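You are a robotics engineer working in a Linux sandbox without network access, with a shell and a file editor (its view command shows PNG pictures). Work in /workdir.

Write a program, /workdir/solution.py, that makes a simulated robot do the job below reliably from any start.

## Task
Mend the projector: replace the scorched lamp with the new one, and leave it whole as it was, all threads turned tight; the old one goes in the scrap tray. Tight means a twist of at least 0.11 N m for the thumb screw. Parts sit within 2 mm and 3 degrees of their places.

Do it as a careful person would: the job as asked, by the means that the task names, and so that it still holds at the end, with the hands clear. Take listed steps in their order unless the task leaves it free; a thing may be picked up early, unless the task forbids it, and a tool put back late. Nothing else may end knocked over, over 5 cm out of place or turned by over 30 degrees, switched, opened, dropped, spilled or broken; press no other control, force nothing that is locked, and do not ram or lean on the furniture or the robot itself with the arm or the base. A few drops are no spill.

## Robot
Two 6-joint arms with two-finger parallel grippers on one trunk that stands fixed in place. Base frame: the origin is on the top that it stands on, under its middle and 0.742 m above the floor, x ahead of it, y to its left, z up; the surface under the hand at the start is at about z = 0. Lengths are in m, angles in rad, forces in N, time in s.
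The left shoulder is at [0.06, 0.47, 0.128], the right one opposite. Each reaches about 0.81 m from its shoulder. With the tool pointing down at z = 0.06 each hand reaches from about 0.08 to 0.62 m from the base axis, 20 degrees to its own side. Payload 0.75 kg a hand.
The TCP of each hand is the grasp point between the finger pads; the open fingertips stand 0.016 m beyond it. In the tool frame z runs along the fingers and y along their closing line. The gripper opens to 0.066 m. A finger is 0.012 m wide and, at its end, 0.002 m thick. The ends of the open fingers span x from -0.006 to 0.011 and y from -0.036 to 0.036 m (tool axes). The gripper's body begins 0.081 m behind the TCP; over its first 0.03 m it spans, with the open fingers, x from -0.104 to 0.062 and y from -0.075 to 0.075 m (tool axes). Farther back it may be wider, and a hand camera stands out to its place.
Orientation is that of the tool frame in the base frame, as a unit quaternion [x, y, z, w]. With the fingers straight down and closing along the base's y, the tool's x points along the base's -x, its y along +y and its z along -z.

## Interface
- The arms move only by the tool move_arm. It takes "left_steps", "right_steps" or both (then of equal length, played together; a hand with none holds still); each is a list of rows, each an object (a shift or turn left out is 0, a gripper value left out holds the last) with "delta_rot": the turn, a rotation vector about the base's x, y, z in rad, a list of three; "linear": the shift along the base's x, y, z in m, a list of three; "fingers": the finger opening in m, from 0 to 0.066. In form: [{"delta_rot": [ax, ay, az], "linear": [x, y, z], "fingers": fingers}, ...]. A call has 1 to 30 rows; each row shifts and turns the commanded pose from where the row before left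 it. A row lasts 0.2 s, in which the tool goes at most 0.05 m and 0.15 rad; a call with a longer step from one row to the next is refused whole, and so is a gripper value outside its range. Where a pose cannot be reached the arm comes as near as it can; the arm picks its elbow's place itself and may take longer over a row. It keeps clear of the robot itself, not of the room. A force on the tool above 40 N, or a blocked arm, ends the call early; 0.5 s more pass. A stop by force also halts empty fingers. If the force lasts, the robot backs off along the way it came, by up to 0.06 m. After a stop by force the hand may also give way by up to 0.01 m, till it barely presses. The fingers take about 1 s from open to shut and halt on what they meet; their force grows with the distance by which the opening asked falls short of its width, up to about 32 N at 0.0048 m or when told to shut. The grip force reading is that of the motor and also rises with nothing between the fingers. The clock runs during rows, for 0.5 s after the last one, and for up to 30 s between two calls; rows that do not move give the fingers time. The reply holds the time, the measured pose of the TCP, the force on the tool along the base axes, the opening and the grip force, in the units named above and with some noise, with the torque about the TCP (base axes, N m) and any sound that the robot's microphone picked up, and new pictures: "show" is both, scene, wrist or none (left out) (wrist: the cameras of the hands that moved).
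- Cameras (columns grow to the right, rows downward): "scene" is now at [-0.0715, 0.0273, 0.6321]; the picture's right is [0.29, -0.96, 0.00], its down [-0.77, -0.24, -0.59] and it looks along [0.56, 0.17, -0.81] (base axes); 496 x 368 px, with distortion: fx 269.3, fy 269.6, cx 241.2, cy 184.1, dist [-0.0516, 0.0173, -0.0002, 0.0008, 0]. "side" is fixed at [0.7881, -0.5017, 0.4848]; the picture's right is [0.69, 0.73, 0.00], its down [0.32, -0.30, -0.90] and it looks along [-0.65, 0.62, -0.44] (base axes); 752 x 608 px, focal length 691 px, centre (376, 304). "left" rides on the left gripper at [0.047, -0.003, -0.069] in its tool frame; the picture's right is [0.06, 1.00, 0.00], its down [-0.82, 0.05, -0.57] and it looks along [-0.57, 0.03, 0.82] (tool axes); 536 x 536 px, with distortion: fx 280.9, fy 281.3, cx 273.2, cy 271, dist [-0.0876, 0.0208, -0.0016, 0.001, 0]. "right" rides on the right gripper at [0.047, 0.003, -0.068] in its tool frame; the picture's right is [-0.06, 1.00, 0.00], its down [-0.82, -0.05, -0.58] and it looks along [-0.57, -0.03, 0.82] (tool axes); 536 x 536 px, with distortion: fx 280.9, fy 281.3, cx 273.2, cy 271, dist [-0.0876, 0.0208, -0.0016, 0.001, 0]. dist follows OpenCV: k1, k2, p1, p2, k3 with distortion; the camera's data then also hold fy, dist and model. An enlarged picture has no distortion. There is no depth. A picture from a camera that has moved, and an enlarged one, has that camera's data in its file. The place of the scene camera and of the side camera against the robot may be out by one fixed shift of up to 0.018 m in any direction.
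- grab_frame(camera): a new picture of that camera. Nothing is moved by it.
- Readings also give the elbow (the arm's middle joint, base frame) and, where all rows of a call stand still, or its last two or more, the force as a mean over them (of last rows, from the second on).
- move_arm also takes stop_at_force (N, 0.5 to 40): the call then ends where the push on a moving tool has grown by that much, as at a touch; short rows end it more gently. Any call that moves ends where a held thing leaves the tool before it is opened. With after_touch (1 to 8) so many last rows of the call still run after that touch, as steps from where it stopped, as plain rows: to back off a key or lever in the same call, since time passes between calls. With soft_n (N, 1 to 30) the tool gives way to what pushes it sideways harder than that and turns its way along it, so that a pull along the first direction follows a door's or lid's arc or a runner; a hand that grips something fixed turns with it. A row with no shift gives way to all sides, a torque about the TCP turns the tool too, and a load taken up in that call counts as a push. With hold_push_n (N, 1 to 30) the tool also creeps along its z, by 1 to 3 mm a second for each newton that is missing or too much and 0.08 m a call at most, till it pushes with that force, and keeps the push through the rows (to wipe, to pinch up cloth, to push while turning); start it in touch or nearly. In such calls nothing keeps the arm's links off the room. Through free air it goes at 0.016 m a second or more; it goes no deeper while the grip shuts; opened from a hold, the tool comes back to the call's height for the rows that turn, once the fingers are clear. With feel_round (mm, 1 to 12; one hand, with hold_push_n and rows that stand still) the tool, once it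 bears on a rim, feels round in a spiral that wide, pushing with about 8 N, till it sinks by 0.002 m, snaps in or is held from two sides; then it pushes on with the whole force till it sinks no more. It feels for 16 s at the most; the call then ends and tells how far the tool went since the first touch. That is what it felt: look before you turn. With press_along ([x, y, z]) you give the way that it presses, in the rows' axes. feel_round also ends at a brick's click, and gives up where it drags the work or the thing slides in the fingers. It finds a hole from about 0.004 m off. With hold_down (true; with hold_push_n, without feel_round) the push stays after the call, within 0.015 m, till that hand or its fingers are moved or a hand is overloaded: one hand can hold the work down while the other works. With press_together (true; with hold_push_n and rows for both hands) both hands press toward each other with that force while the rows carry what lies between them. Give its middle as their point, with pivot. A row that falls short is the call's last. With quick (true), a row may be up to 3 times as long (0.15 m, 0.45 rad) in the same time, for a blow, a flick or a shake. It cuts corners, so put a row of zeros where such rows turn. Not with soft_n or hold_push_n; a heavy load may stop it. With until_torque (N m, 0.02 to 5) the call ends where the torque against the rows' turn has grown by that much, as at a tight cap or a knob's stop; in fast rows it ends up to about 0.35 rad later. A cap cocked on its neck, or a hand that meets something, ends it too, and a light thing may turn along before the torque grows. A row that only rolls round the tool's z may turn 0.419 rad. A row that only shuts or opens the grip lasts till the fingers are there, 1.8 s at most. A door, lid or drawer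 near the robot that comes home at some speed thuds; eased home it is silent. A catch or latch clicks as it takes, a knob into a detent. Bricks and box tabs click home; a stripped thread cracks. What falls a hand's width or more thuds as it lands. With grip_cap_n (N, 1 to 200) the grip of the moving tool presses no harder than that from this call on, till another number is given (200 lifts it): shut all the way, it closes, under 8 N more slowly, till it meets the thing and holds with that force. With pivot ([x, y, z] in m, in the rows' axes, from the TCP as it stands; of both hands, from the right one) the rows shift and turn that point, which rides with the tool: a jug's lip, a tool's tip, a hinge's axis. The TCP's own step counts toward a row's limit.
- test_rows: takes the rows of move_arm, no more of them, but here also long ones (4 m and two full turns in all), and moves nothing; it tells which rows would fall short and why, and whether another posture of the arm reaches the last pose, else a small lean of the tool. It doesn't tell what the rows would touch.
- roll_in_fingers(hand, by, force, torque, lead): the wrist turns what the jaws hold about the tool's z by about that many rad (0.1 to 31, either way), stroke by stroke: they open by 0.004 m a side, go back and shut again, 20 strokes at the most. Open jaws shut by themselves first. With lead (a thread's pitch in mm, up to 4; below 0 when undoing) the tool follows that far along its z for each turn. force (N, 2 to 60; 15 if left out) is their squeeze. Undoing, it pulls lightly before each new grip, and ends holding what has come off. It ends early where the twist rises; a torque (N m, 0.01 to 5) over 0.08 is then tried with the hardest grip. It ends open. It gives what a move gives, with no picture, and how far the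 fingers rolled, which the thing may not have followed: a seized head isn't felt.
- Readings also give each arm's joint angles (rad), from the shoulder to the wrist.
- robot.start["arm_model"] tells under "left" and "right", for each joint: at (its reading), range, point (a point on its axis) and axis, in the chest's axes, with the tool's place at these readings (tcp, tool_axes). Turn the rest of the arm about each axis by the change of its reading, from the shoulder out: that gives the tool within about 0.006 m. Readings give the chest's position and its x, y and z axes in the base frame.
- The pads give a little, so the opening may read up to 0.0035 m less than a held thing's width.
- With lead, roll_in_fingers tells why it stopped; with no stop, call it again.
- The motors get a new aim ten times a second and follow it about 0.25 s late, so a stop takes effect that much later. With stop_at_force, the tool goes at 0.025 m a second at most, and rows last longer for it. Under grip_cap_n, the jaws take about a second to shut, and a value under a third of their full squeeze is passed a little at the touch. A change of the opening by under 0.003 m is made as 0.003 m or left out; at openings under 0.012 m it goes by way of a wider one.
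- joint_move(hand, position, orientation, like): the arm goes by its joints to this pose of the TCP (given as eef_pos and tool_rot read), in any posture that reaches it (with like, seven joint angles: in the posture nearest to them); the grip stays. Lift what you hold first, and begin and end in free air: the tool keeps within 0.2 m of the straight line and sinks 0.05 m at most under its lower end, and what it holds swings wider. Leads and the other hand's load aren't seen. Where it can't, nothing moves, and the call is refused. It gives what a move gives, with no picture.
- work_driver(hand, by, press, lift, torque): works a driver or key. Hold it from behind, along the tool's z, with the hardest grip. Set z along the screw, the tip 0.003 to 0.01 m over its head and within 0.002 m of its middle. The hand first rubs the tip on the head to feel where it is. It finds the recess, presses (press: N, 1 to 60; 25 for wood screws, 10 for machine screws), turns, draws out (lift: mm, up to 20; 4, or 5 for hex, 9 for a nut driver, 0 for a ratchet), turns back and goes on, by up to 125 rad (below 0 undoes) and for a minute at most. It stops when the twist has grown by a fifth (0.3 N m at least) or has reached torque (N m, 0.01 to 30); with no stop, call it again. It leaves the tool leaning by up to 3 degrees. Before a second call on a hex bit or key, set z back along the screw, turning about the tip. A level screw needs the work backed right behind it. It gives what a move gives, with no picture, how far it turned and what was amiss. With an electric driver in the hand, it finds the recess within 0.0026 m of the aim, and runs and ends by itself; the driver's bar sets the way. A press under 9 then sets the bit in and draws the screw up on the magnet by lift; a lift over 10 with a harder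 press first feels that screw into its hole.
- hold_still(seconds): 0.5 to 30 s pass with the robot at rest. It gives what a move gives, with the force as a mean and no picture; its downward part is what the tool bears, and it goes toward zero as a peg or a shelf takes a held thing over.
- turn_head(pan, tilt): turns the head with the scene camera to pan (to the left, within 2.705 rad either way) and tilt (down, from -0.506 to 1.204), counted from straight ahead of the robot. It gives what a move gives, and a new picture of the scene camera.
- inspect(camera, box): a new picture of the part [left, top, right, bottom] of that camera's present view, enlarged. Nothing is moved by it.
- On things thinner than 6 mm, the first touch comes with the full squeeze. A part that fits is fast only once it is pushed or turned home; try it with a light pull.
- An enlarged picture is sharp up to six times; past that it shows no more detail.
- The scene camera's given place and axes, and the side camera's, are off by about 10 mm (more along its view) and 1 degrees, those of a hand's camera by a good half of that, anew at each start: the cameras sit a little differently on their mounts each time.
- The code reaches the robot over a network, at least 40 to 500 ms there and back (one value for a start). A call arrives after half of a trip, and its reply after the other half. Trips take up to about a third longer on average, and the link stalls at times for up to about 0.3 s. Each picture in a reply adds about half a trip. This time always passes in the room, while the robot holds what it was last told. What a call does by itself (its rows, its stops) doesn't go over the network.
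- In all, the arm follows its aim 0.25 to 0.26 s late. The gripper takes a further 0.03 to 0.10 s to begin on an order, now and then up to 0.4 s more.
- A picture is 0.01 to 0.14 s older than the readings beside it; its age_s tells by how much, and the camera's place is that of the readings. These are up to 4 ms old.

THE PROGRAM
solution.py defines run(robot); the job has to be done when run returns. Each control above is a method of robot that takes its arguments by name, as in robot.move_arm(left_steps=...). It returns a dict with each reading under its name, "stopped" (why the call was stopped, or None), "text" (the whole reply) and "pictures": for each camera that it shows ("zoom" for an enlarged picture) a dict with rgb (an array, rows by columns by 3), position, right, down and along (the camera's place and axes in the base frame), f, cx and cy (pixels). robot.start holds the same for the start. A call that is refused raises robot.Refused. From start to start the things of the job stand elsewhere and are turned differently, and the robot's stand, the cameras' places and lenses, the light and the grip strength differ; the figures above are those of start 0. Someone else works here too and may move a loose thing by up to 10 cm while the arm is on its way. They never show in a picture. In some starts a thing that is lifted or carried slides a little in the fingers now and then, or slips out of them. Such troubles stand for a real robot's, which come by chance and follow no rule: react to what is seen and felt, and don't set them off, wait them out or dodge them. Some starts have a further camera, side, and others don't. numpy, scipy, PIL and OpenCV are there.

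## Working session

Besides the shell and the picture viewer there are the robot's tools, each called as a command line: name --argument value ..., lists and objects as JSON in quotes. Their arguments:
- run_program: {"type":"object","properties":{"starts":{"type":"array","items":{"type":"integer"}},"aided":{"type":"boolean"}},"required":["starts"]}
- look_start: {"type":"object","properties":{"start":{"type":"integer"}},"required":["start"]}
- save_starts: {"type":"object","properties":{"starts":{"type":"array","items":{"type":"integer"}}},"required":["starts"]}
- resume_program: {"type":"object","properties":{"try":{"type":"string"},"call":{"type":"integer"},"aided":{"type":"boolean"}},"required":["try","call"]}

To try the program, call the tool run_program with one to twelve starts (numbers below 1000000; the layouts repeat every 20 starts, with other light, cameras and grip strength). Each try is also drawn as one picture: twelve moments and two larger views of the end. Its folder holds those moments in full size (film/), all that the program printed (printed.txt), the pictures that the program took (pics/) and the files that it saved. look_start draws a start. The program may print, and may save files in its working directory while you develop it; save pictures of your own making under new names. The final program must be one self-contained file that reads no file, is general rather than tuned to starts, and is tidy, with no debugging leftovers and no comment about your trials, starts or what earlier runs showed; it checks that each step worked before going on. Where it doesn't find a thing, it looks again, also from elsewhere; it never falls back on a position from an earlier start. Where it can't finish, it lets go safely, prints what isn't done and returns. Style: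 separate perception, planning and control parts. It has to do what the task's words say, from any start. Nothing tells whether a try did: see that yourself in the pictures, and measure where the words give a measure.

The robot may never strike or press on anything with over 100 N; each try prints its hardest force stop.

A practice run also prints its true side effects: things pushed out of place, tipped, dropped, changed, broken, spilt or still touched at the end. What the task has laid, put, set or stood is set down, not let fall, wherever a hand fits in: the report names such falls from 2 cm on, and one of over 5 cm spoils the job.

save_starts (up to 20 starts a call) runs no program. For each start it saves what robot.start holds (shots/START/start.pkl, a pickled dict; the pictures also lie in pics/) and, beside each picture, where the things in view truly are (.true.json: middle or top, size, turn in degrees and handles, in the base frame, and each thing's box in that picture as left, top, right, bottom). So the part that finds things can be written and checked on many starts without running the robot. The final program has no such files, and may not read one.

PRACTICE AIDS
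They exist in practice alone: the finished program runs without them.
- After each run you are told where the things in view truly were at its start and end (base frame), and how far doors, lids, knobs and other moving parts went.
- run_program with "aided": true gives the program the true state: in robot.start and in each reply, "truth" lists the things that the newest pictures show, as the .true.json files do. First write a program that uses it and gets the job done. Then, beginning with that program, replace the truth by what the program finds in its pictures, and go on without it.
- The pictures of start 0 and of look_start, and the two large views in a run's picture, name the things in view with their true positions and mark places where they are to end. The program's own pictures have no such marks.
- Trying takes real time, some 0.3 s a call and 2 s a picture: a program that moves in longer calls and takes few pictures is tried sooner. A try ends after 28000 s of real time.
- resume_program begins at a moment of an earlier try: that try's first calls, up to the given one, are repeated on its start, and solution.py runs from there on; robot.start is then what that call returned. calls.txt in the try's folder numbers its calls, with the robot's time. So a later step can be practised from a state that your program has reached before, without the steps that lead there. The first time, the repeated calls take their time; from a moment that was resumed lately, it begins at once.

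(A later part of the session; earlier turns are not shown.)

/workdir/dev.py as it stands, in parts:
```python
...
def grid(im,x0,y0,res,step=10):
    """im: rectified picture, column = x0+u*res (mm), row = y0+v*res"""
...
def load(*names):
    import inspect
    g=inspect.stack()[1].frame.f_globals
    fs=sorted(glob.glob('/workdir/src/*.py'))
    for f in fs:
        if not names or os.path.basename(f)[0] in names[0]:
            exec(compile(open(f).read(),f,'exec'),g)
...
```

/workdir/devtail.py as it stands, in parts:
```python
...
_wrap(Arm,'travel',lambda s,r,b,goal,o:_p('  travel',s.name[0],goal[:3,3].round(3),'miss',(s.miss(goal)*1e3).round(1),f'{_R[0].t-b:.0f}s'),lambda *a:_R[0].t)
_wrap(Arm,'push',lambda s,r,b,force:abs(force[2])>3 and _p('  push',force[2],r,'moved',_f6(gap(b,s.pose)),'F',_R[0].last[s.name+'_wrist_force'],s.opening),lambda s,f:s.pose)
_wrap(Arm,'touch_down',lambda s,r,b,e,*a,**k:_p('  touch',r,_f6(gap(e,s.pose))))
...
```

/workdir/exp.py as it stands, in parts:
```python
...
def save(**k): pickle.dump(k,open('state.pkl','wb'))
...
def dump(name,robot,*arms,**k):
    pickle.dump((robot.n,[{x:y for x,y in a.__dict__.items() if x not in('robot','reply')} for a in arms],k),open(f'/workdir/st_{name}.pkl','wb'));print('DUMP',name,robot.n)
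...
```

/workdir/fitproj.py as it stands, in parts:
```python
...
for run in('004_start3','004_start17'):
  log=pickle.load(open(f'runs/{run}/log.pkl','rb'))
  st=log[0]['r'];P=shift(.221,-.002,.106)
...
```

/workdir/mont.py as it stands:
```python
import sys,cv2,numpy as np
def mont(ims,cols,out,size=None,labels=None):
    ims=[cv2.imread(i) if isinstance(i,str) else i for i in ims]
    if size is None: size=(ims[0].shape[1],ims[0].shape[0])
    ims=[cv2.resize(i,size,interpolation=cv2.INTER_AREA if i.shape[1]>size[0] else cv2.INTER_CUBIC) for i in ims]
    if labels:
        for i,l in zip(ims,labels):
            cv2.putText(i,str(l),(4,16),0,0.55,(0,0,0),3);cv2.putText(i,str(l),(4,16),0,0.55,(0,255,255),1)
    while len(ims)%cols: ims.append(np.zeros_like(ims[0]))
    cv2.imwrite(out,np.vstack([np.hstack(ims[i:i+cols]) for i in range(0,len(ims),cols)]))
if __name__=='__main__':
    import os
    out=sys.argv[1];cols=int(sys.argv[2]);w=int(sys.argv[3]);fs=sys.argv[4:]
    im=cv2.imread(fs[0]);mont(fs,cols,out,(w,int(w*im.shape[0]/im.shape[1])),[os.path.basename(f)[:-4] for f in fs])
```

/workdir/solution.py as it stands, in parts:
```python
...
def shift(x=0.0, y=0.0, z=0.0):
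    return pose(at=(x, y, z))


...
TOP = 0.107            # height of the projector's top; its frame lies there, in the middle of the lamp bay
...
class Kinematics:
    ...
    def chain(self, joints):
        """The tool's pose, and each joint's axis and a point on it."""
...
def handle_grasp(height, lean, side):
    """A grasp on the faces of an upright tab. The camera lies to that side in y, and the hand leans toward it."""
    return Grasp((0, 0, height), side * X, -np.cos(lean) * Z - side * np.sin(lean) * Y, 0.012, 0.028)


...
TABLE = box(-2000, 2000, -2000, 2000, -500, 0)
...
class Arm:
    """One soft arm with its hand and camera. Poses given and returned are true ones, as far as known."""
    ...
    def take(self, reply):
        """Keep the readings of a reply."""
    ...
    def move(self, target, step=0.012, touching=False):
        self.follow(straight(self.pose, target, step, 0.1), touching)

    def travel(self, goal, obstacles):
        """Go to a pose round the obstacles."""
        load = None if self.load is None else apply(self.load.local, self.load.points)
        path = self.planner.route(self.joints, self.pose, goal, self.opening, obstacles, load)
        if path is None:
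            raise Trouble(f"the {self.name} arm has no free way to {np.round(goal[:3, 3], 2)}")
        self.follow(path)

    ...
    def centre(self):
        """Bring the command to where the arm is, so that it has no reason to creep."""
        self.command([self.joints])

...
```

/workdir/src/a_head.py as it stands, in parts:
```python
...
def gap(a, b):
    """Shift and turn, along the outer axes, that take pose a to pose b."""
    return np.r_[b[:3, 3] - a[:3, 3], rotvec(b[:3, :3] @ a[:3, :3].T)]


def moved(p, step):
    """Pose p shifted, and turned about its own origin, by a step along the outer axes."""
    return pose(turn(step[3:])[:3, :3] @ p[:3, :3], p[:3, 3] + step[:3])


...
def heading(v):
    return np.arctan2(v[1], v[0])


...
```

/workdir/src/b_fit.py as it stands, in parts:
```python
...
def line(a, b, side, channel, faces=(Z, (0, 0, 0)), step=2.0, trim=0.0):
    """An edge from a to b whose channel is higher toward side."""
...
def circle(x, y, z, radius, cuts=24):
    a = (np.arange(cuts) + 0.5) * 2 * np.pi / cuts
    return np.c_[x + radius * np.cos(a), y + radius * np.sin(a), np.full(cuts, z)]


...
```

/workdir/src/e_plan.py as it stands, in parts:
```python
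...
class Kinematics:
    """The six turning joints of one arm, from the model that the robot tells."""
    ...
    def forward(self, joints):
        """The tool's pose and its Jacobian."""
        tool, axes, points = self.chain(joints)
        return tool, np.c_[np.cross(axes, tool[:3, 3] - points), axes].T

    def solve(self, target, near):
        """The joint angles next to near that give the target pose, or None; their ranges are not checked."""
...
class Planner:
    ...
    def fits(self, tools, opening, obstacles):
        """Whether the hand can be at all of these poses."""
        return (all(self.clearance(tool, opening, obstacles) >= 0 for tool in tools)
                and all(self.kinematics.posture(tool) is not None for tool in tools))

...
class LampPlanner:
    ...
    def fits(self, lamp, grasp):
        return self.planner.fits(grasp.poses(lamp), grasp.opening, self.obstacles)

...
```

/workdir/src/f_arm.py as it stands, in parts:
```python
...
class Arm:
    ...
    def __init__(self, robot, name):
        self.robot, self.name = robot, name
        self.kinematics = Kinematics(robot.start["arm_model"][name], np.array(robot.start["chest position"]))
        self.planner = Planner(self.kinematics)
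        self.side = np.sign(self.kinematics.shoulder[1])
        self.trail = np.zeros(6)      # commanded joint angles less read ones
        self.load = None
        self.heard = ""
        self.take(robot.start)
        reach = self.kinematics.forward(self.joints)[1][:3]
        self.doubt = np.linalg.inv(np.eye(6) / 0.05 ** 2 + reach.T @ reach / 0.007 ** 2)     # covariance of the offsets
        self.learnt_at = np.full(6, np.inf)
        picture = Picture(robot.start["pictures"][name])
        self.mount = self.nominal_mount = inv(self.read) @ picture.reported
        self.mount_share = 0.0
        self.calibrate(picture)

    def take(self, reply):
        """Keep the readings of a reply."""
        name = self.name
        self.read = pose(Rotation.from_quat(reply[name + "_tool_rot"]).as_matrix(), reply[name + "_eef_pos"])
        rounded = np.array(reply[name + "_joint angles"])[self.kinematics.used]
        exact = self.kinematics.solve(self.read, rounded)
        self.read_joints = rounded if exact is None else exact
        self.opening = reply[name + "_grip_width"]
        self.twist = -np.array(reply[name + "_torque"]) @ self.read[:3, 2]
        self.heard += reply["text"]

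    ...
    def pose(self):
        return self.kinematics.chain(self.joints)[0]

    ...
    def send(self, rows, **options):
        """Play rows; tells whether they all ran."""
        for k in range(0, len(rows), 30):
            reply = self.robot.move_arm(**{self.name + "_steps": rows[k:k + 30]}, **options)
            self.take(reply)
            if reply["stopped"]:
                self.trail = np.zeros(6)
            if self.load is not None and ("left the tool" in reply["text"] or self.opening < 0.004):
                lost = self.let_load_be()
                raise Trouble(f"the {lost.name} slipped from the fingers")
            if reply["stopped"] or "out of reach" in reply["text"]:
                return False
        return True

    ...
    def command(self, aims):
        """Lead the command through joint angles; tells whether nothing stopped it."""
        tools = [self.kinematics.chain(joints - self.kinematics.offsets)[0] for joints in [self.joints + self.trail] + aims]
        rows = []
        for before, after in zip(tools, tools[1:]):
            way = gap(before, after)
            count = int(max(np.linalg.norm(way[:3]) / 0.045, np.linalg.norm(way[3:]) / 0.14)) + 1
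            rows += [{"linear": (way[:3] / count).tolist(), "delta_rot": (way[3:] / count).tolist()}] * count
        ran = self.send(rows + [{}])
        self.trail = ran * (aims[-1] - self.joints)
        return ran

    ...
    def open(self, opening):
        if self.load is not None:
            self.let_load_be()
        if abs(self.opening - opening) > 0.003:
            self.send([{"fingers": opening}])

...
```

View /workdir/v/m.png

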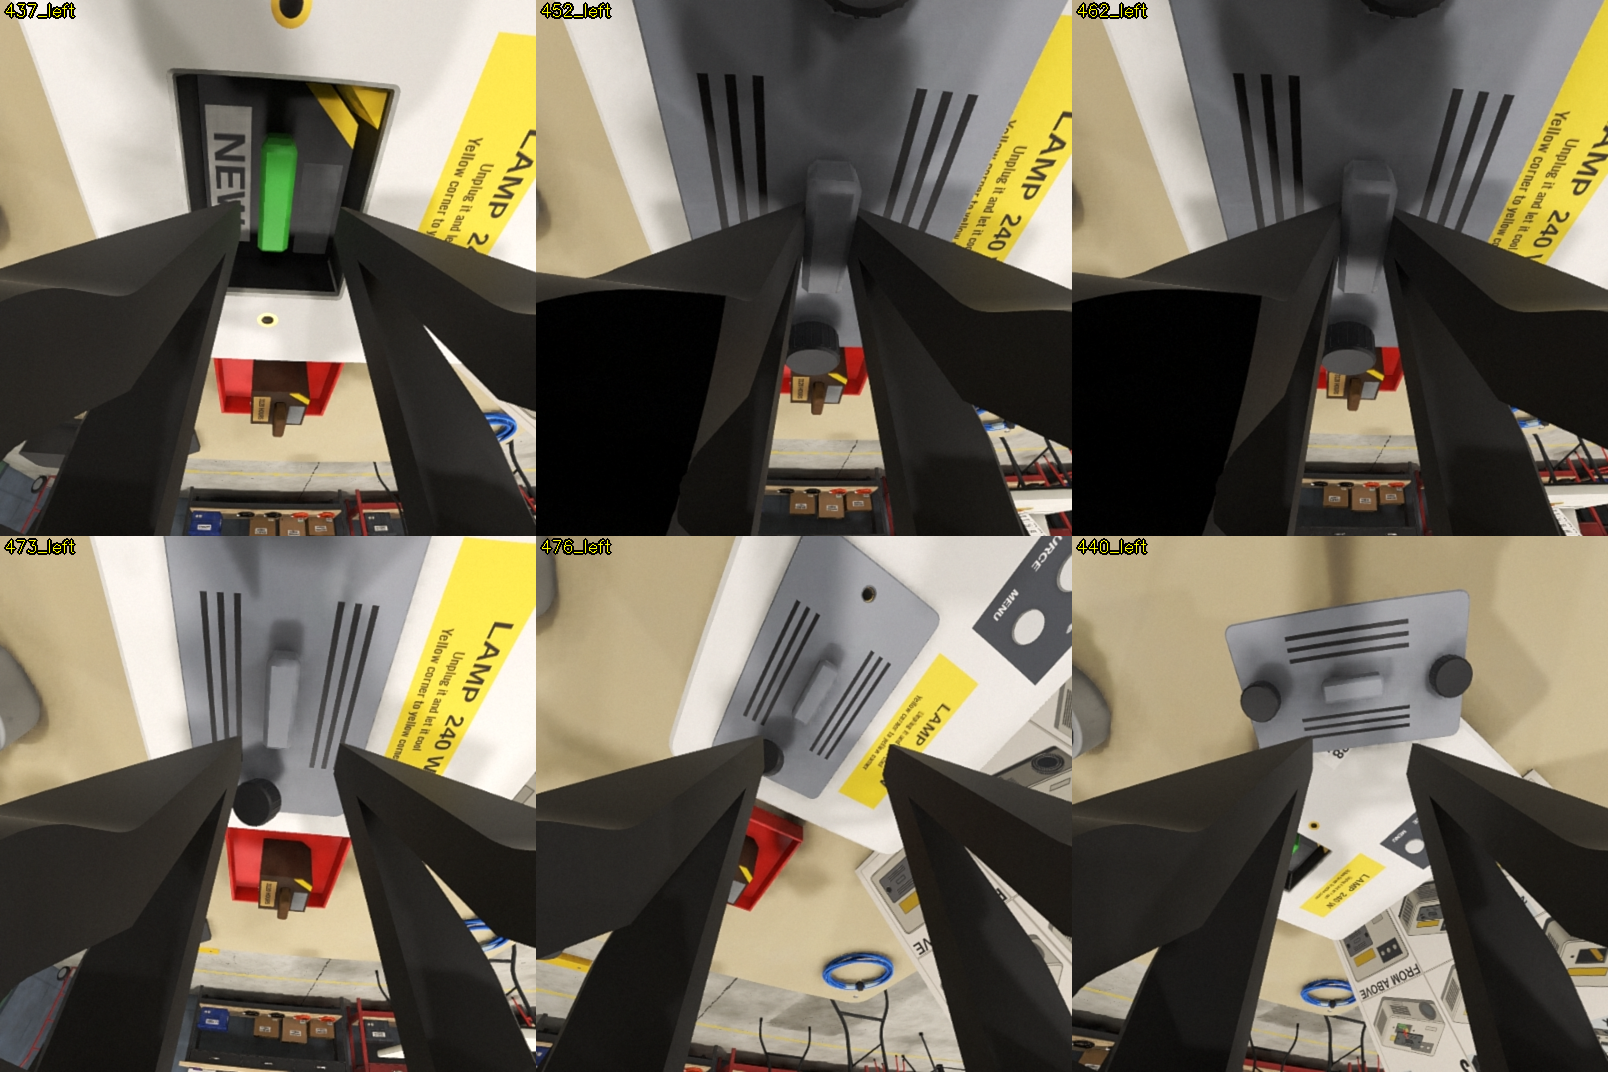

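```bash
cd /workdir && cat tbias.py | head -30; cat > tloc.py <<'E'
from dev import *
load('abcdef')
def records(f):
    out=[]
    with open(f,'rb') as h:
        while 1:
            try: out.append(pickle.load(h))
            except EOFError: return out
R=records(sys.argv[1]+'/fits.pkl')
for n,arm,name,cam,exp,fit,share,count,ap,op,bl in R:
    if name=='projector' and share>.5:
        g=gap(exp,fit);print(n,arm[0],f'{share:.2f}/{int(count)}',(g[:3]*1e3).round(1),np.degrees(g[3:]).round(1),(ap[:3,3]*1e3).round(0),round(np.degrees(heading(ap[:3,0]))))
E
python3 tloc.py runs/021_start0
```

```text
from dev import *
load('abcdefg')
def records(f):
    f=open(f,'rb')
    while True:
        try: yield pickle.load(f)
        except EOFError: return
s=pickle.load(open('shots/0/start.pkl','rb'))
class R: start=s
a=Arm(R,'left');K=a.kinematics
h=np.radians(49);u=np.array([np.cos(h),np.sin(h),0]);L0=pose(np.c_[Z,np.cross(u,Z),u],np.array([.224,.399,.0296])+u*.0175)
L1=shift(.332,.375,.056)@turn(Z*np.radians(114-90));P=shift(.271,.048,TOP)
D=[]
for run in('016_start0','020_start0'):
    pics=sorted(glob.glob(f'runs/{run}/pics/*_left.png'))[1:];ns=[]
    for d in records(f'runs/{run}/fits.pkl'):
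        if d[0] not in ns: ns.append(d[0])
        if d[6]<.5 or d[2]=='cover' or d[0] in(21,47): continue
        p=Picture(loadpic(pics[ns.index(d[0])]));read=p.reported@inv(a.nominal_mount)
        T=P if d[2]=='projector' else L0 if d[0]<20 else L1
        if d[2]!='projector' and d[0]>20:
            T=min([L1@turn(Z*k*np.pi/2) for k in range(4)],key=lambda t:np.linalg.norm(gap(t,d[5])[3:]))
        true=T@inv(d[5])@d[3]@inv(a.mount);q=K.posture(read);qt=K.solve(true,q)
        g=gap(read,true);print(run[:3],d[0],d[2][:4],q.round(2),(g[:3]*1e3).round(1),np.degrees(g[3:]).round(1),np.degrees(qt-q).round(1));D.append((q,true))
def res(x,w=1):
    return np.concatenate([gap(K.chain(q+x[:6])[0]@nudged(np.eye(4),np.r_[x[6:9],0,0,0]*w),t)*[1e3,1e3,1e3,150,150,150] for q,t in D])
for w in(0,1):
    o=least_squares(res,np.zeros(9),args=(w,));print(np.degrees(o.x[:6]).round(1),o.x[6:]*1e3);print(o.fun.reshape(-1,6).round(1))
5 l 0.80/199 [-34.3  -5.7   6.5] [-0.3  5.3  2.8] [296.  51. 218.] 117
103 l 0.94/233 [2.5 0.3 2.6] [-0.1 -0.1 -0.1] [275.  48. 220.] 117
106 l 0.95/140 [-0.6  1.6 -0.9] [-0.4 -0.7 -0. ] [272. 108. 164.] -44
110 l 1.00/117 [-0.2  0.1  0. ] [-0.1  0.1 -0.2] [273. 107. 149.] -44
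117 l 0.98/80 [0.2 0.1 0. ] [-0.   0.1  0.1] [273. 105. 129.] -43
126 l 0.99/76 [-0.1  0.5 -0.3] [ 0.2 -0.  -0.1] [273. 105. 128.] -43
137 l 0.99/87 [ 0.1 -0.3  0.1] [-0.1  0.   0.2] [274. 106. 130.] -43
147 l 1.00/87 [-0.1  0.1  0.2] [-0.1  0.  -0.2] [274. 106. 130.] -43
158 l 1.00/92 [ 0.   0.1 -0.5] [0.1 0.1 0.3] [274. 106. 132.] -43
166 l 1.00/88 [ 0.3 -0.1  0.4] [-0.1 -0.  -0.2] [273. 106. 132.] -43
174 l 0.99/93 [-0.5 -0.2  0.1] [ 0.  -0.1 -0.1] [274. 105. 135.] -43
184 l 0.99/93 [0.3 0.3 0. ] [-0.   0.   0.1] [274. 106. 134.] -43
190 r 0.92/409 [ -3.6 -10.7   1.8] [-0.7  3.7 -1. ] [266.  34. 212.] -110
193 r 0.97/113 [-1.5 -0.1 -1.6] [ 0.9 -0.9  0.3] [279. -16. 156.] 82
200 r 0.98/121 [ 0.2  0.  -0.4] [-0.1  0.1 -0.2] [277. -12. 151.] 82
207 r 0.99/106 [-0.6 -1.  -0.1] [ 0.1 -0.   0.4] [278. -12. 127.] 83
220 r 0.99/97 [0.  0.1 0.3] [ 0.  -0.1 -0. ] [276. -14. 126.] 83
229 r 0.99/106 [0.3 0.4 0.3] [ 0.1 -0.   0.1] [278. -13. 130.] 83
239 r 0.98/106 [ 0.2 -0.4 -0.2] [-0.   0.  -0.1] [279. -11. 128.] 83
249 r 0.99/102 [-0.7  0.3  0.2] [0.  0.1 0. ] [277. -13. 128.] 83
260 r 0.99/108 [ 0.2 -0.4 -0.6] [-0.2  0.  -0.1] [279. -13. 130.] 83
268 r 0.98/108 [0.2 0.1 0.4] [ 0.1 -0.2  0.1] [277. -13. 133.] 83
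277 r 1.00/107 [ 0.1  0.5 -0.4] [-0.1  0.  -0.1] [276. -11. 129.] 83
281 l 0.85/207 [-2.5  5.4 -2.2] [-0.3 -1.3 -0.6] [279.  43. 220.] 117
284 l 0.96/112 [-1.1  0.5  2.6] [0.4 1.6 0.2] [272.  56. 173.] 91
286 l 0.99/103 [ 0.  -0.1 -0.4] [ 0.1 -0.2  0. ] [272.  55. 165.] 90
288 l 1.00/79 [-0.   0.3  0.3] [-0.1 -0.  -0. ] [273.  52. 149.] 90
312 r 0.91/427 [ 6.5 -7.5 -0.1] [-0.9  0.2  0.1] [265.  26. 207.] -112
315 r 0.85/174 [-0.7 -0.8 -2.4] [ 0.1 -1.4  0.1] [276.  31. 146.] -90
317 r 0.76/133 [-0.1  0.1  0.6] [-0.1  0.  -0. ] [272.  34. 137.] -89
319 r 0.75/114 [-0.1 -0.9  0.5] [ 0.   0.4 -0.2] [275.  38. 123.] -90
358 l 0.89/90 [-1.8  6.8  1.8] [0.2 0.7 0.2] [275.  43. 192.] 90
366 l 0.98/117 [ 0.7 -1.5  0.2] [ 0.2  0.4 -0.1] [274.  48. 196.] 90
372 l 0.91/130 [-0.3  0.2 -0.2] [-0.  -0.1 -0. ] [275.  48. 191.] 90
377 l 0.93/116 [-0.1 -0.  -0.2] [ 0.  -0.6  0. ] [273.  45. 174.] 90
379 l 0.99/74 [-0.2  1.1 -0.2] [-0.2  0.  -0.1] [272.  46. 145.] 90
381 l 1.00/61 [-0.1 -0.9 -0.1] [ 0.3 -0.  -0. ] [273.  48. 109.] 90
389 l 0.87/103 [-0.2  0.   0.1] [-0.1 -0.2 -0.1] [276.  54. 139.] 90
391 l 0.97/273 [ 4.6  1.1 -0.3] [-0.3  0.6 -0.1] [228. 218. 237.] 124
403 l 1.00/38 [-4.3 -1.2  0.4] [ 0.  -0.   0.1] [276.  52. 145.] 89
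410 l 1.00/36 [0.2 0.  0.2] [ 0. -0.  0.] [274.  49. 145.] 90
413 l 1.00/67 [ 3.3 -0.5  1.2] [-0.1  3.2  0.1] [274.  49. 143.] 90
423 l 0.98/107 [-3.5  0.3 -2.1] [ 0.6 -3.3  0.1] [279.  49. 173.] 90
426 l 0.94/246 [ 0.6 -0.4  1.3] [-0.1  0.5 -0.1] [274.  48. 227.] 116
429 l 0.99/154 [-0.3  1.1 -0.6] [-0.9 -0.8 -0.4] [274. 108. 164.] -78
435 l 0.95/228 [ 0.6 -1.4  0.7] [0.7 0.7 0.4] [274.  47. 217.] 117
438 l 0.98/152 [-0.4  1.7 -0.6] [-0.7 -0.6 -0.3] [273. 108. 164.] -78
444 l 0.97/232 [ 0.5 -1.2  0.8] [0.9 0.7 0.3] [276.  48. 215.] 116
447 l 0.99/158 [-0.5  1.3 -0.5] [-0.8 -0.7 -0.4] [274. 109. 164.] -78
453 l 0.97/233 [ 0.3 -1.   0.5] [0.8 0.8 0.5] [274.  47. 217.] 117
456 l 0.97/145 [-0.3  1.3 -0.5] [-0.8 -0.9 -0.4] [274. 109. 163.] -78
```

```bash
cd /workdir && cat > tdyn.py <<'E'
from dev import *
load('abcdef')
def records(f):
    out=[]
    with open(f,'rb') as h:
        while 1:
            try: out.append(pickle.load(h))
            except EOFError: return out
run=sys.argv[1]; S=pickle.load(open('shots/%s/start.pkl'%run.split('start')[1],'rb'))
L=records(run+'/log.pkl');name='left'
K=Kinematics(S['arm_model'][name],np.array(S['chest position']))
def rd(r):
    T=pose(Rotation.from_quat(r[name+'_tool_rot']).as_matrix(),r[name+'_eef_pos']);q=K.solve(T,np.array(r[name+'_joint angles'])[K.used]);return T,q
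C,q=rd(S);rows=[]
for n,k,a,r in L:
    if k!='move_arm' or name+'_steps' not in a: continue
    for row in a[name+'_steps']: C=moved(C,np.r_[row.get('linear',[0,0,0]),row.get('delta_rot',[0,0,0])])
    q0=q;T,q=rd(r)
    if r['stopped']: C=T.copy()
    qc=K.solve(C,q);J=K.forward(q)[1];tau=-J.T@np.r_[r[name+'_wrist_force'],r[name+'_torque']]
    rows.append(np.r_[n,(qc-q)*1e3,tau,(q-q0)*1e3,r['stopped'] is not None,len(a[name+'_steps'])])
rows=np.array(rows);np.save('/tmp/dyn.npy',rows)
import matplotlib;matplotlib.use('Agg');import matplotlib.pyplot as P
f,ax=P.subplots(2,3,figsize=(16,9))
for i,x in enumerate(ax.ravel()):
    x.scatter(rows[:,1+i],rows[:,7+i],c=rows[:,0],s=10);x.grid();x.set_title(str(i))
P.tight_layout();P.savefig('v/dyn.png')
for r in rows:
    if 356<r[0]<420: print(int(r[0]),r[1:7].round(1),r[7:13].round(2),r[13:19].round(1))
E
python3 tdyn.py runs/021_start0
```

```text
Traceback (most recent call last):
  File "/workdir/tdyn.py", line 23, in <module>
    import matplotlib;matplotlib.use('Agg');import matplotlib.pyplot as P
    ^^^^^^^^^^^^^^^^^
ModuleNotFoundError: No module named 'matplotlib'
```

```bash
cd /workdir && python3 - <<'E'
s=open('tdyn.py').read()
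a=s.index('import matplotlib');b=s.index('for r in rows:')
s=s[:a]+'''ims=[]
for i in range(6):
    im=np.full((400,520,3),255,'u1');x=rows[:,1+i];y=rows[:,7+i];sx=np.percentile(abs(x),98)*1.2;sy=np.percentile(abs(y),98)*1.2
    cv2.line(im,(260,0),(260,400),(0,0,0));cv2.line(im,(0,200),(520,200),(0,0,0))
    for a,b,n,d in zip(x,y,rows[:,0],rows[:,13+i]): cv2.circle(im,(int(260+a/sx*260),int(200-b/sy*200)),2,(0,0,255) if d>1 else (255,0,0) if d<-1 else (0,160,0),-1)
    cv2.putText(im,f'{i} x+-{sx:.1f} y+-{sy:.2f}',(5,15),0,.5,(0,0,0));ims.append(im)
cv2.imwrite('v/dyn.png',np.vstack([np.hstack(ims[:3]),np.hstack(ims[3:])]))
'''+s[b:]
open('tdyn.py','w').write(s)
E
python3 tdyn.py runs/021_start0
```

```text
357 [  0.7 -17.7   3.8  -8.2  -7.2   3.2] [-0.1  -0.7  -1.46  0.14 -1.01 -0.01] [ 155.3   58.4  -76.3    9.    -9.8 -331.6]
359 [  1.1 -20.7  11.6  -9.9  -9.5   5. ] [ 0.13 -1.79 -3.52  0.26 -1.89  0.  ] [  3.6   6.5 -31.2 -22.4  61.9   9.2]
360 [  1.8 -46.   22.   -4.3 -13.4   3.8] [ 0.3  -0.14  2.38  0.06  1.95 -0.01] [ -0.6   0.3  11.4   5.4 -14.5 -12. ]
361 [  3.2 -45.5   3.9 -10.4  -6.7   9.8] [ 0.2  -2.62 -0.65  0.27  1.02  0.03] [-0.3 -3.6  0.6  4.9  5.2  8.8]
362 [  1.4 -45.1   9.8  -8.1 -15.2   0.6] [ 0.07 -2.11 -1.14  0.08  0.13  0.02] [  2.9  -0.5  -8.6 -13.7  -1.6  -1.2]
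363 [ -4.3 -45.8  20.9  -5.3 -15.2   1.3] [ 0.43 -0.51  2.6   0.08  2.35 -0.01] [-1.   0.6  8.5 11.1  0.2 -1.3]
364 [ -1.9 -46.1   6.5 -11.  -13.4   6. ] [ 0.32 -3.01 -1.5   0.18  0.35 -0.03] [-3.1  0.5 -2.9 -3.4 -2.2 -4.5]
365 [  4.9 -46.3   6.  -11.   -3.4  17.8] [ 0.33 -1.75  0.42  0.09  1.43 -0.  ] [ 0.9 -0.4 -0.  -0.   0.3  0.9]
367 [ -3.2 -48.4  19.5  -5.9 -17.    5.8] [ 0.42 -0.14  2.81 -0.02  2.21 -0.05] [ -9.2 -32.4  74.6  30.6 -81.   -9.8]
368 [ -3.1 -45.6  13.8  -8.3 -13.8   4.1] [ 0.15 -1.17  0.94  0.08  1.36 -0.01] [-3.  -4.2  4.6  1.9 -8.6 -3.8]
369 [ -1.9 -20.6   2.  -11.5  -6.3   4.9] [-0.26 -1.59 -2.87  0.07 -1.41 -0.02] [-1.2 -1.1 -6.4 -5.3  3.1 -3. ]
370 [  3.5 -17.9   4.4 -10.1  -8.8  14.9] [ 0.16 -1.82 -2.96  0.41 -1.51  0.01] [-0.1  1.  -1.5  6.8  2.8 -0.2]
371 [  4.7 -17.6  19.  -16.2 -16.   10.9] [ 0.16  0.81  0.26 -0.06 -0.27 -0.03] [ 0.3  2.   2.2 -4.  -3.6  5.5]
373 [  2.8 -16.9   5.3 -10.1  -9.    8.9] [-0.01 -1.35 -3.37  0.16 -1.99  0.03] [ 16.6  42.3 -60.3 -34.8  71.8  13.6]
374 [ -4.6 -15.6   4.   -4.3  -9.5   8.3] [-0.1  -0.83 -1.58  0.11 -1.06 -0.03] [ 0.4 -0.4  0.7  6.3 -0.2  0.4]
375 [ -0.9 -15.4   4.6 -10.9 -11.3   6.2] [-0.18 -0.95 -1.75  0.09 -1.11  0.  ] [-6.1  1.  -1.7  6.4  1.2  1.2]
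376 [ -1.7 -18.4  21.  -11.4 -12.3   1.4] [-0.09  0.57  0.94 -0.18  0.42 -0.05] [  9.6   2.8  45.3 -11.9 -53.4  -3.8]
378 [ -4.  -17.1  22.4 -12.5 -10.3  12.1] [-0.39  1.88  2.18 -0.43  0.81  0.07] [  1.6   2.1  91.6  -1.9 -97.1   0.1]
380 [ -7.9 -17.9  27.7 -11.9 -17.    6.1] [-0.38  1.11  1.41 -0.25  0.47  0.01] [  -5.9   21.7   88.3    8.5 -104.3  -10.9]
382 [ -5.9 -12.6  19.9 -14.5   2.5   9.9] [-0.63  0.45  2.06 -0.41  1.55  0.01] [  0.5  -0.   11.3  -4.2 -12.2   0.1]
383 [ -5.7  -6.5  27.3 -18.9   0.2  10.7] [-0.69  6.01  7.28 -0.69  2.51 -0.01] [ 0.3 -0.9  7.6 -0.3 -8.6 -0.5]
384 [ -6.2   2.   31.4 -18.2   0.8   9.7] [-0.71  7.58  7.62 -0.78  2.02 -0.05] [ 0.9 -4.1  7.1 -1.6 -8.9  0.6]
385 [ -5.9   4.   37.  -18.9   2.6   8.8] [-0.28  7.64  8.35 -0.53  2.61  0.01] [  0.5  -0.8   5.   -1.5 -10.2   1.6]
386 [ -6.2 -18.1  28.2 -18.1  -9.1   8.6] [-0.27  3.42  4.27 -0.57  1.58 -0.02] [ 0.3  0.1 -0.2 -0.   0.   0.3]
387 [ -4.  -17.3  11.5  -9.3  -6.4   8. ] [-0.21  1.    1.32 -0.23  0.36 -0.04] [-2.2 -0.9 16.7 -8.8 -2.7  0.6]
388 [ -2.5 -42.6   5.3  -8.9  -4.2   9.7] [ 0.05 -1.62 -0.43  0.01  0.63  0.01] [ -6.  -31.7 -89.5  -0.8 114.7  -1.3]
390 [ -6.7 -25.    7.7  -9.5  11.    4.8] [-0.09 -0.08  2.21 -0.15  1.69  0.01] [ -88.6 -552.1  374.4  -42.4  226.8  513.2]
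392 [ -7.1 -15.9  19.1   0.3 -15.   -5.7] [-0.11  0.88  1.1  -0.13 -0.12 -0.01] [ -126.3    20.9   185.7   157.9  -184.2 -1525.5]
394 [ -0.1 -38.1  21.   -8.8 -20.4   5.8] [ 0.36 -0.05  2.11 -0.2   1.16 -0.07] [ 11.8  -5.2  34.3  -3.9 -45.4   1.6]
396 [ -1.9 -18.7  20.9  -6.7 -17.2   5.6] [ 0.29  0.22 -0.31  0.22 -0.28  0.01] [ 11.   14.1  41.9  -1.9 -61.4   3.2]
398 [ -4.1 -18.7  21.   -0.3 -19.1  -3.4] [ 0.07  0.87  1.01 -0.05 -0.11  0.02] [  9.9  17.2  47.2   4.6 -65.4  -1. ]
399 [ -7.  -22.5  21.5  -1.2 -21.5   4.7] [ 0.02  0.27 -0.07  0.06 -0.29 -0.05] [-4.6  4.8 -1.6  1.3  0.9 -9.7]
400 [ -5.8 -21.6  17.2  -3.6 -12.6   6.2] [0.14 0.31 0.56 0.19 0.38 0.04] [-1.2 -0.9  4.3  2.4 -8.9 -1.5]
401 [ -5.3 -40.9   7.2  -6.5 -11.8   4.8] [ 0.18 -1.58 -1.04  0.21  0.56 -0.01] [ -0.6 -19.6 -47.6  -5.2  67.2  18.3]
402 [  1.2  -7.9  -8.5 -11.6  -2.6  13.5] [-0.12 -1.23 -2.77  0.08 -1.57  0.02] [ 181.3  487.8 -605.3  -87.5   21.4  978.1]
404 [  3.7 -33.    4.5 -10.9 -12.8  16.4] [ 0.05 -1.93 -2.01  0.25 -0.72  0.02] [ -0.6   2.3 -13.6  20.1  -7.3   7.1]
405 [  2.5 -37.6  14.5 -12.7  -9.   14.9] [ 0.2  -0.4   1.78 -0.11  1.42 -0.01] [ 3.5  0.2 18.2 -9.1 -5.9  3.4]
406 [  1.5 -41.4   1.5  -6.2  -1.9   5.7] [ 0.12 -1.95 -0.76  0.26  0.49  0.04] [-0.3  0.1 -5.7  4.   4.5 -0.3]
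407 [ -0.3 -41.7  12.1  -8.1  -1.9  11.3] [ 0.13 -0.11  2.94 -0.07  2.41  0.02] [ 0.9 -4.3  5.   2.2 -0.7 -6.8]
408 [  1.4 -42.1  -0.8 -16.2  -6.   18.7] [-0.28 -2.43 -1.24 -0.02  0.36 -0.01] [-5.7  1.1 -5.  -0.2  3.9  6.3]
409 [  4.8 -39.2   6.6 -10.7  -2.6  15.4] [-0.03 -0.35  2.64 -0.22  2.01  0.01] [  5.6  -4.4   8.6  -7.3 -15.3   2.8]
411 [  0.3 -16.6  11.2  -8.5  -6.3   8.5] [-0.07  0.14 -0.66 -0.03 -0.39  0.03] [-2.6  2.6  1.1  9.9  0.4 -4.9]
412 [  1.5 -16.   12.9 -15.   -8.   10.8] [-0.32  0.5  -0.39 -0.21 -0.55 -0.03] [-0.5  1.2  1.1 -3.7 -1.2 -1.4]
414 [  1.1 -13.4   2.   -4.2  -7.5   2.4] [-0.31 -1.11 -3.03  0.25 -1.65 -0.02] [-31.8  26.4 -43.9  50.6  49.3 -27.3]
415 [  3.4 -15.2  17.9  -4.  -13.9   0.6] [ 0.51  0.88  0.7   0.19 -0.05  0.03] [ 3.9  4.   1.5  3.7 -8.4 -3.9]
416 [ -0.4 -38.1  18.1  -9.5  -9.4   4.6] [ 0.32 -0.48  1.84 -0.04  1.85  0.03] [-4.   0.1  0.1  5.7  5.7 -5.9]
417 [  4.9 -40.3  15.  -12.6 -14.   15.2] [ 0.28 -0.91  1.44 -0.08  1.45  0.01] [ 1.2  0.8  4.4 -9.  -7.4  1.5]
418 [  4.4 -40.8  -0.5  -7.   -4.1  10.2] [ 0.04 -2.52 -1.33  0.3   0.35  0.02] [ 0.7 -1.3 -2.1  3.7  1.6  7.7]
419 [ -1.7 -16.2  24.9  -5.1 -18.1  -1.5] [-0.1   4.23  2.81 -0.21  0.03 -0.05] [  7.2   2.5  29.1  -0.4 -39.6  -5.7]
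```

View /workdir/v/dyn.png

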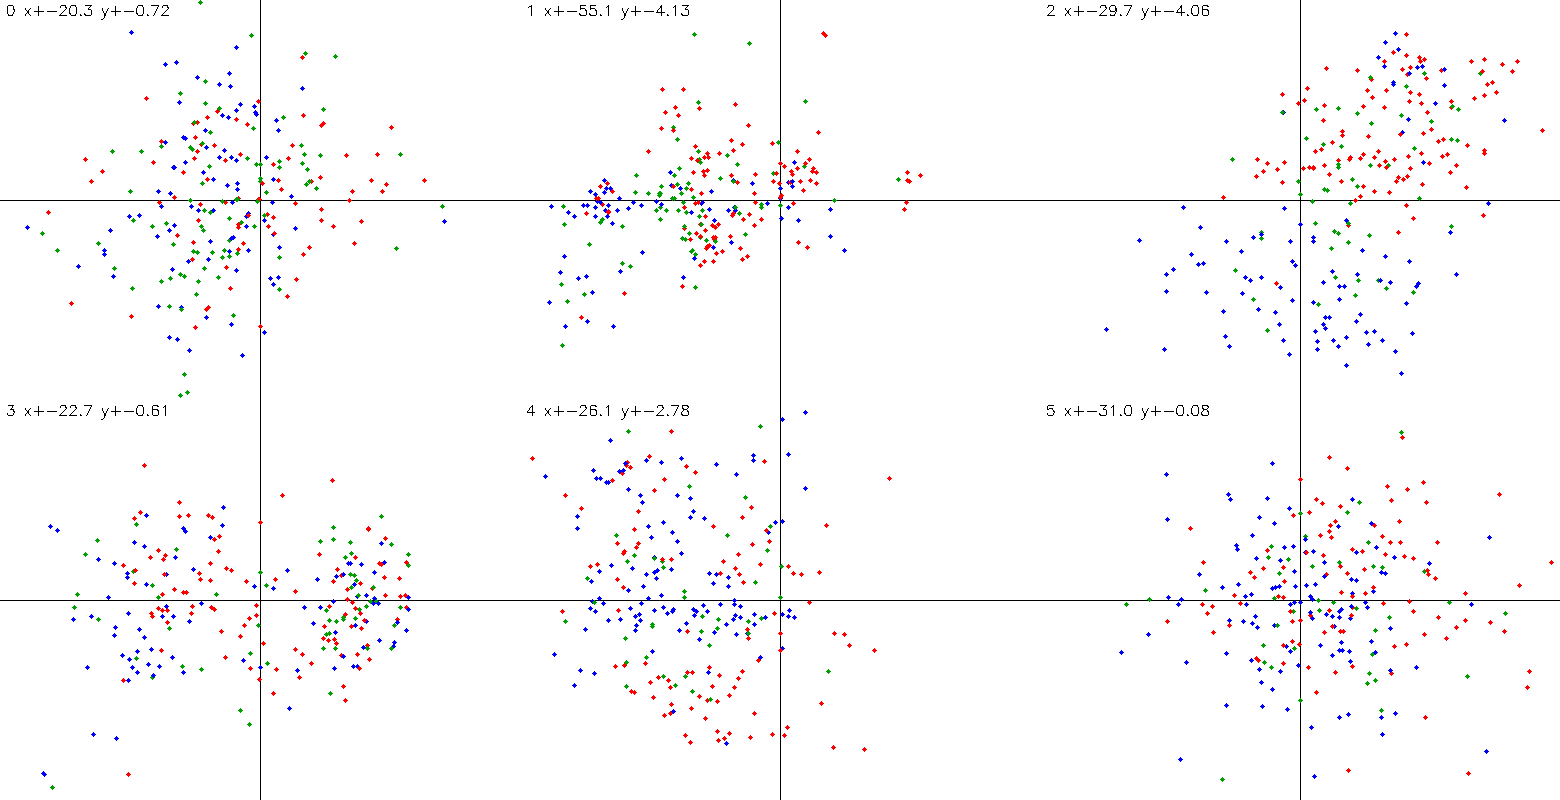

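```bash
cd /workdir && cat > mk_exp.py <<'E'
import sys,glob
s=''.join(open(f).read() for f in sorted(glob.glob('/workdir/src/[a-g]*.py')))
s+='\nnp.set_printoptions(precision=4,suppress=True,linewidth=190)\n'+open(sys.argv[1]).read()
open('/workdir/solution.py','w').write(s);compile(s,'s','exec')
E
cat > e_ramp.py <<'E'
import pickle
def run(robot):
    a=Arm(robot,'left');K=a.kinematics
    goal=shift(.271,.048,TOP+.07)@handle_grasp(.014,np.radians(10),1).pose
    a.travel(goal,TABLE)
    a.move(shift(z=.01)@goal);a.centre()
    qc=a.read_joints.copy();q0=qc.copy();out=[]
    def go(q,tag,n=1,still=0):
        nonlocal qc
        w=gap(K.chain(qc)[0],K.chain(q)[0]);qc=q.copy()
        r=robot.move_arm(left_steps=[{'linear':(w[:3]/n).tolist(),'delta_rot':(w[3:]/n).tolist()}]*n+[{}]*still);a.take(r)
        out.append((tag,(qc-q0)*1e3,(a.read_joints-q0)*1e3,np.array(r['left_joint angles'])[K.used],r['left_wrist_force'],r['left_torque']))
    for _ in range(6): go(qc,'still')
    for j,st,n in((0,.0007,20),(3,.001,20),(4,.001,20),(2,.0012,20),(1,.0015,20)):
        e=np.eye(6)[j]*st
        for s,m in((1,n),(-1,n+n//2),(1,n//2)):
            for _ in range(m): go(qc+s*e,j)
    pickle.dump(out,open('ramp.pkl','wb'))
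E
python3 mk_exp.py e_ramp.py
```

```text
(no output)
```

run_program --starts '[0]'

```text
start 0: the program crashed; ended at 7 s after 2 calls; force stops 0; side effects: none; picture: runs/022_start0/film.png
truly, at the start (base frame, m): lamp cover middle [0.271, 0.048, 0.115], turned -90.0 degrees; new lamp middle [0.224, 0.399, 0.03], turned 139.0 degrees; thumb screw middle [0.271, 0.104, 0.113], turned -90.0 degrees; thumb screw middle [0.271, -0.008, 0.113], turned -90.0 degrees; scrap tray top [0.29, -0.21, 0.004], turned -90.0 degrees; white projector middle [0.301, 0.1, 0.054], turned -90.0 degrees; scrap tray middle [0.29, -0.21, 0.014], turned -90.0 degrees; leaflet middle [0.566, 0.049, 0.133], turned -92.0 degrees
truly, at the end (base frame, m): lamp cover middle [0.271, 0.048, 0.115], turned -90.0 degrees; new lamp middle [0.224, 0.399, 0.03], turned 139.0 degrees; thumb screw middle [0.271, 0.104, 0.113], turned -90.0 degrees; thumb screw middle [0.271, -0.008, 0.113], turned -90.0 degrees; scrap tray top [0.29, -0.21, 0.004], turned -90.0 degrees; white projector middle [0.301, 0.1, 0.054], turned -90.0 degrees; leaflet middle [0.566, 0.049, 0.133], turned -92.0 degrees; scrap tray middle [0.29, -0.21, 0.014], turned -90.0 degrees
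Traceback (most recent call last):
  File "solution.py", line 1635, in run
    a.move(shift(z=.01)@goal);a.centre()
    ~~~~~~^^^^^^^^^^^^^^^^^^^
  File "solution.py", line 1110, in move
    self.follow(straight(self.pose, target, step, 0.1), touching)
    ~~~~~~~~~~~^^^^^^^^^^^^^^^^^^^^^^^^^^^^^^^^^^^^^^^^^^^^^^^^^^
  File "solution.py", line 1105, in follow
    raise Trouble(f"the {self.name} arm was stopped on its way")
<run_path>.Trouble: the left arm was stopped on its way
```

```bash
cd /workdir && cat runs/022_start0/calls.txt | cut -c1-600
```

```text
1 5.3 s move_arm
2 7.0 s move_arm
```

```bash
cd /workdir && sed -i "s/a=Arm(robot,'left');K=a.kinematics/w=Workplace(robot);w.rest(w.right);a=w.left;K=a.kinematics/" e_ramp.py && python3 mk_exp.py e_ramp.py
```

```text
(no output)
```

run_program --starts '[0]'

```text
start 0: the program ran to its end; ended at 351 s after 310 calls; force stops 0; side effects: none; picture: runs/023_start0/film.png
truly, at the start (base frame, m): lamp cover middle [0.271, 0.048, 0.115], turned -90.0 degrees; new lamp middle [0.224, 0.399, 0.03], turned 139.0 degrees; thumb screw middle [0.271, 0.104, 0.113], turned -90.0 degrees; thumb screw middle [0.271, -0.008, 0.113], turned -90.0 degrees; scrap tray top [0.29, -0.21, 0.004], turned -90.0 degrees; white projector middle [0.301, 0.1, 0.054], turned -90.0 degrees; scrap tray middle [0.29, -0.21, 0.014], turned -90.0 degrees; leaflet middle [0.566, 0.049, 0.133], turned -92.0 degrees
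truly, at the end (base frame, m): lamp cover middle [0.271, 0.048, 0.115], turned -90.0 degrees; new lamp middle [0.224, 0.399, 0.03], turned 139.0 degrees; thumb screw middle [0.271, 0.104, 0.113], turned -90.0 degrees; thumb screw middle [0.271, -0.008, 0.113], turned -90.0 degrees; scrap tray top [0.29, -0.21, 0.004], turned -90.0 degrees; white projector middle [0.301, 0.1, 0.054], turned -90.0 degrees; leaflet middle [0.566, 0.049, 0.133], turned -92.0 degrees; scrap tray middle [0.29, -0.21, 0.014], turned -90.0 degrees; coiled network cable middle [0.66, -0.42, 0.01], turned -50.0 degrees
```

```bash
cd /workdir && python3 - <<'E'
import pickle,numpy as np,cv2,glob
np.set_printoptions(precision=1,suppress=True,linewidth=190)
o=pickle.load(open(sorted(glob.glob('runs/*/ramp.pkl'))[-1],'rb'))
c=np.array([x[1] for x in o]);q=np.array([x[2] for x in o])
ims=[]
for j in range(6):
    im=np.full((150,1500,3),255,'u1');s=2.2 if j in(1,2) else 3
    for k in range(-30,31,5): cv2.line(im,(0,int(75-k*s)),(1500,int(75-k*s)),(230,230,230))
    for v,col in((c,(255,0,0)),(q,(0,0,255))):
        cv2.polylines(im,[np.c_[np.arange(len(o))*4.8,75-v[:,j]*s].astype('i4')],False,col)
    cv2.putText(im,str(j),(5,15),0,.5,(0,0,0));ims.append(im)
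cv2.imwrite('v/dyn.png',np.vstack(ims))
for x in o[:40]: print(x[0],x[1],x[2],x[4])
E
```

```text
still [0. 0. 0. 0. 0. 0.] [0. 0. 0. 0. 0. 0.] [4.8, -9.5, 2.9]
still [0. 0. 0. 0. 0. 0.] [0. 0. 0. 0. 0. 0.] [5.2, -9.3, 2.2]
still [0. 0. 0. 0. 0. 0.] [0. 0. 0. 0. 0. 0.] [5.1, -8.4, 2.7]
still [0. 0. 0. 0. 0. 0.] [0. 0. 0. 0. 0. 0.] [3.8, -7.7, 2.8]
still [0. 0. 0. 0. 0. 0.] [0. 0. 0. 0. 0. 0.] [5.1, -8.4, 3.5]
still [0. 0. 0. 0. 0. 0.] [0. 0. 0. 0. 0. 0.] [5.2, -9.3, 3.2]
0 [0.7 0.  0.  0.  0.  0. ] [0. 0. 0. 0. 0. 0.] [5.4, -9.2, 3.4]
0 [1.4 0.  0.  0.  0.  0. ] [0. 0. 0. 0. 0. 0.] [4.4, -8.3, 2.8]
0 [2.1 0.  0.  0.  0.  0. ] [ 0.8  0.8 -1.   1.9 -0.2 -0.8] [5.2, -8.0, 3.2]
0 [2.8 0.  0.  0.  0.  0. ] [ 0.8  0.8 -1.   1.9 -0.2 -0.8] [4.5, -7.6, 3.6]
0 [3.5 0.  0.  0.  0.  0. ] [ 0.8  0.8 -1.   1.9 -0.2 -0.8] [4.5, -7.0, 3.4]
0 [4.2 0.  0.  0.  0.  0. ] [ 2.6  0.  -0.2  1.6 -0.4  1. ] [6.4, -8.6, 2.6]
0 [4.9 0.  0.  0.  0.  0. ] [ 3.8 -0.3  0.3  1.8 -0.6 -2. ] [2.8, -5.4, 0.7]
0 [5.6 0.  0.  0.  0.  0. ] [ 4.7  0.1 -0.1 -0.3 -0.1 -1. ] [3.6, -6.9, 1.1]
0 [6.3 0.  0.  0.  0.  0. ] [ 4.7  0.1 -0.1 -0.3 -0.1 -1. ] [3.0, -6.9, 0.6]
0 [7. 0. 0. 0. 0. 0.] [ 6.3 -1.   1.9 -0.5 -1.1  0.6] [2.2, -2.8, -0.3]
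0 [7.7 0.  0.  0.  0.  0. ] [ 6.3 -1.   1.9 -0.5 -1.1  0.6] [1.3, -3.2, -0.6]
0 [8.4 0.  0.  0.  0.  0. ] [ 6.7 -0.9  1.7 -0.6 -1.1  0.9] [3.4, -4.7, 0.5]
0 [9.1 0.  0.  0.  0.  0. ] [ 7.7 -0.9  1.7 -0.7 -1.2  1.9] [3.2, -7.3, 2.1]
0 [9.8 0.  0.  0.  0.  0. ] [ 7.4  0.6 -1.2  2.   1.7 -1.2] [2.8, -4.2, -0.4]
0 [10.5  0.   0.   0.   0.   0. ] [ 7.6  0.4 -1.   2.   1.6 -1. ] [2.6, -5.1, 0.3]
0 [11.2  0.   0.   0.   0.   0. ] [ 7.6  0.4 -1.   2.   1.6 -1. ] [2.0, -5.3, -0.7]
0 [11.9  0.   0.   0.   0.   0. ] [ 7.8 -0.7  0.2  2.5  3.5 -0.7] [2.1, -3.3, -1.2]
0 [12.6  0.   0.   0.   0.   0. ] [ 7.8 -0.7  0.2  2.5  3.5 -0.7] [1.8, -4.2, -1.2]
0 [13.3  0.   0.   0.   0.   0. ] [ 9.8 -0.7  1.2  2.3  2.5 -0.2] [1.9, -3.2, -0.6]
0 [14.  0.  0.  0.  0.  0.] [ 9.8 -0.7  1.2  2.3  2.5 -0.2] [1.9, -2.6, -1.0]
0 [13.3  0.   0.   0.   0.   0. ] [ 9.8 -0.7  1.2  2.3  2.5 -0.2] [1.8, -1.9, -1.0]
0 [12.6  0.   0.   0.   0.   0. ] [ 9.5 -1.3  3.2  2.3  1.2 -0.5] [4.8, -8.8, 2.1]
0 [11.9  0.   0.   0.   0.   0. ] [ 9.7 -1.5  3.4  2.3  1.1 -0.3] [0.9, -2.8, -1.3]
0 [11.2  0.   0.   0.   0.   0. ] [ 9.7 -1.   2.7  2.3  1.3 -0.4] [1.9, -2.3, -0.8]
0 [10.5  0.   0.   0.   0.   0. ] [ 9.7 -1.   2.7  2.3  1.3 -0.4] [3.3, -7.2, 1.0]
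0 [9.8 0.  0.  0.  0.  0. ] [ 9.7 -1.   2.7  2.3  1.3 -0.4] [3.7, -6.8, 0.3]
0 [9.1 0.  0.  0.  0.  0. ] [ 9.3  0.4  0.5  3.1  4.  -2.1] [3.3, -6.0, 0.6]
0 [8.4 0.  0.  0.  0.  0. ] [ 9.3  0.4  0.5  3.1  4.  -2.1] [2.7, -6.5, 0.9]
0 [7.7 0.  0.  0.  0.  0. ] [ 9.5  0.2  0.7  3.1  3.9 -1.9] [0.7, -1.9, -2.8]
0 [7. 0. 0. 0. 0. 0.] [ 8.8  0.4  0.4  3.2  4.1 -2.6] [-0.7, -1.6, -2.2]
0 [6.3 0.  0.  0.  0.  0. ] [ 8.8  0.4  0.4  3.2  4.1 -2.6] [0.1, -0.6, -3.1]
0 [5.6 0.  0.  0.  0.  0. ] [ 8.8  0.4  0.4  3.2  4.1 -2.6] [-0.3, -1.1, -2.0]
0 [4.9 0.  0.  0.  0.  0. ] [ 8.8 -0.2  1.2 -0.5  6.9  1.9] [-0.1, 0.1, -2.2]
0 [4.2 0.  0.  0.  0.  0. ] [ 8.8 -0.2  0.8 -0.5  7.2  2. ] [1.2, -2.6, 0.3]
```

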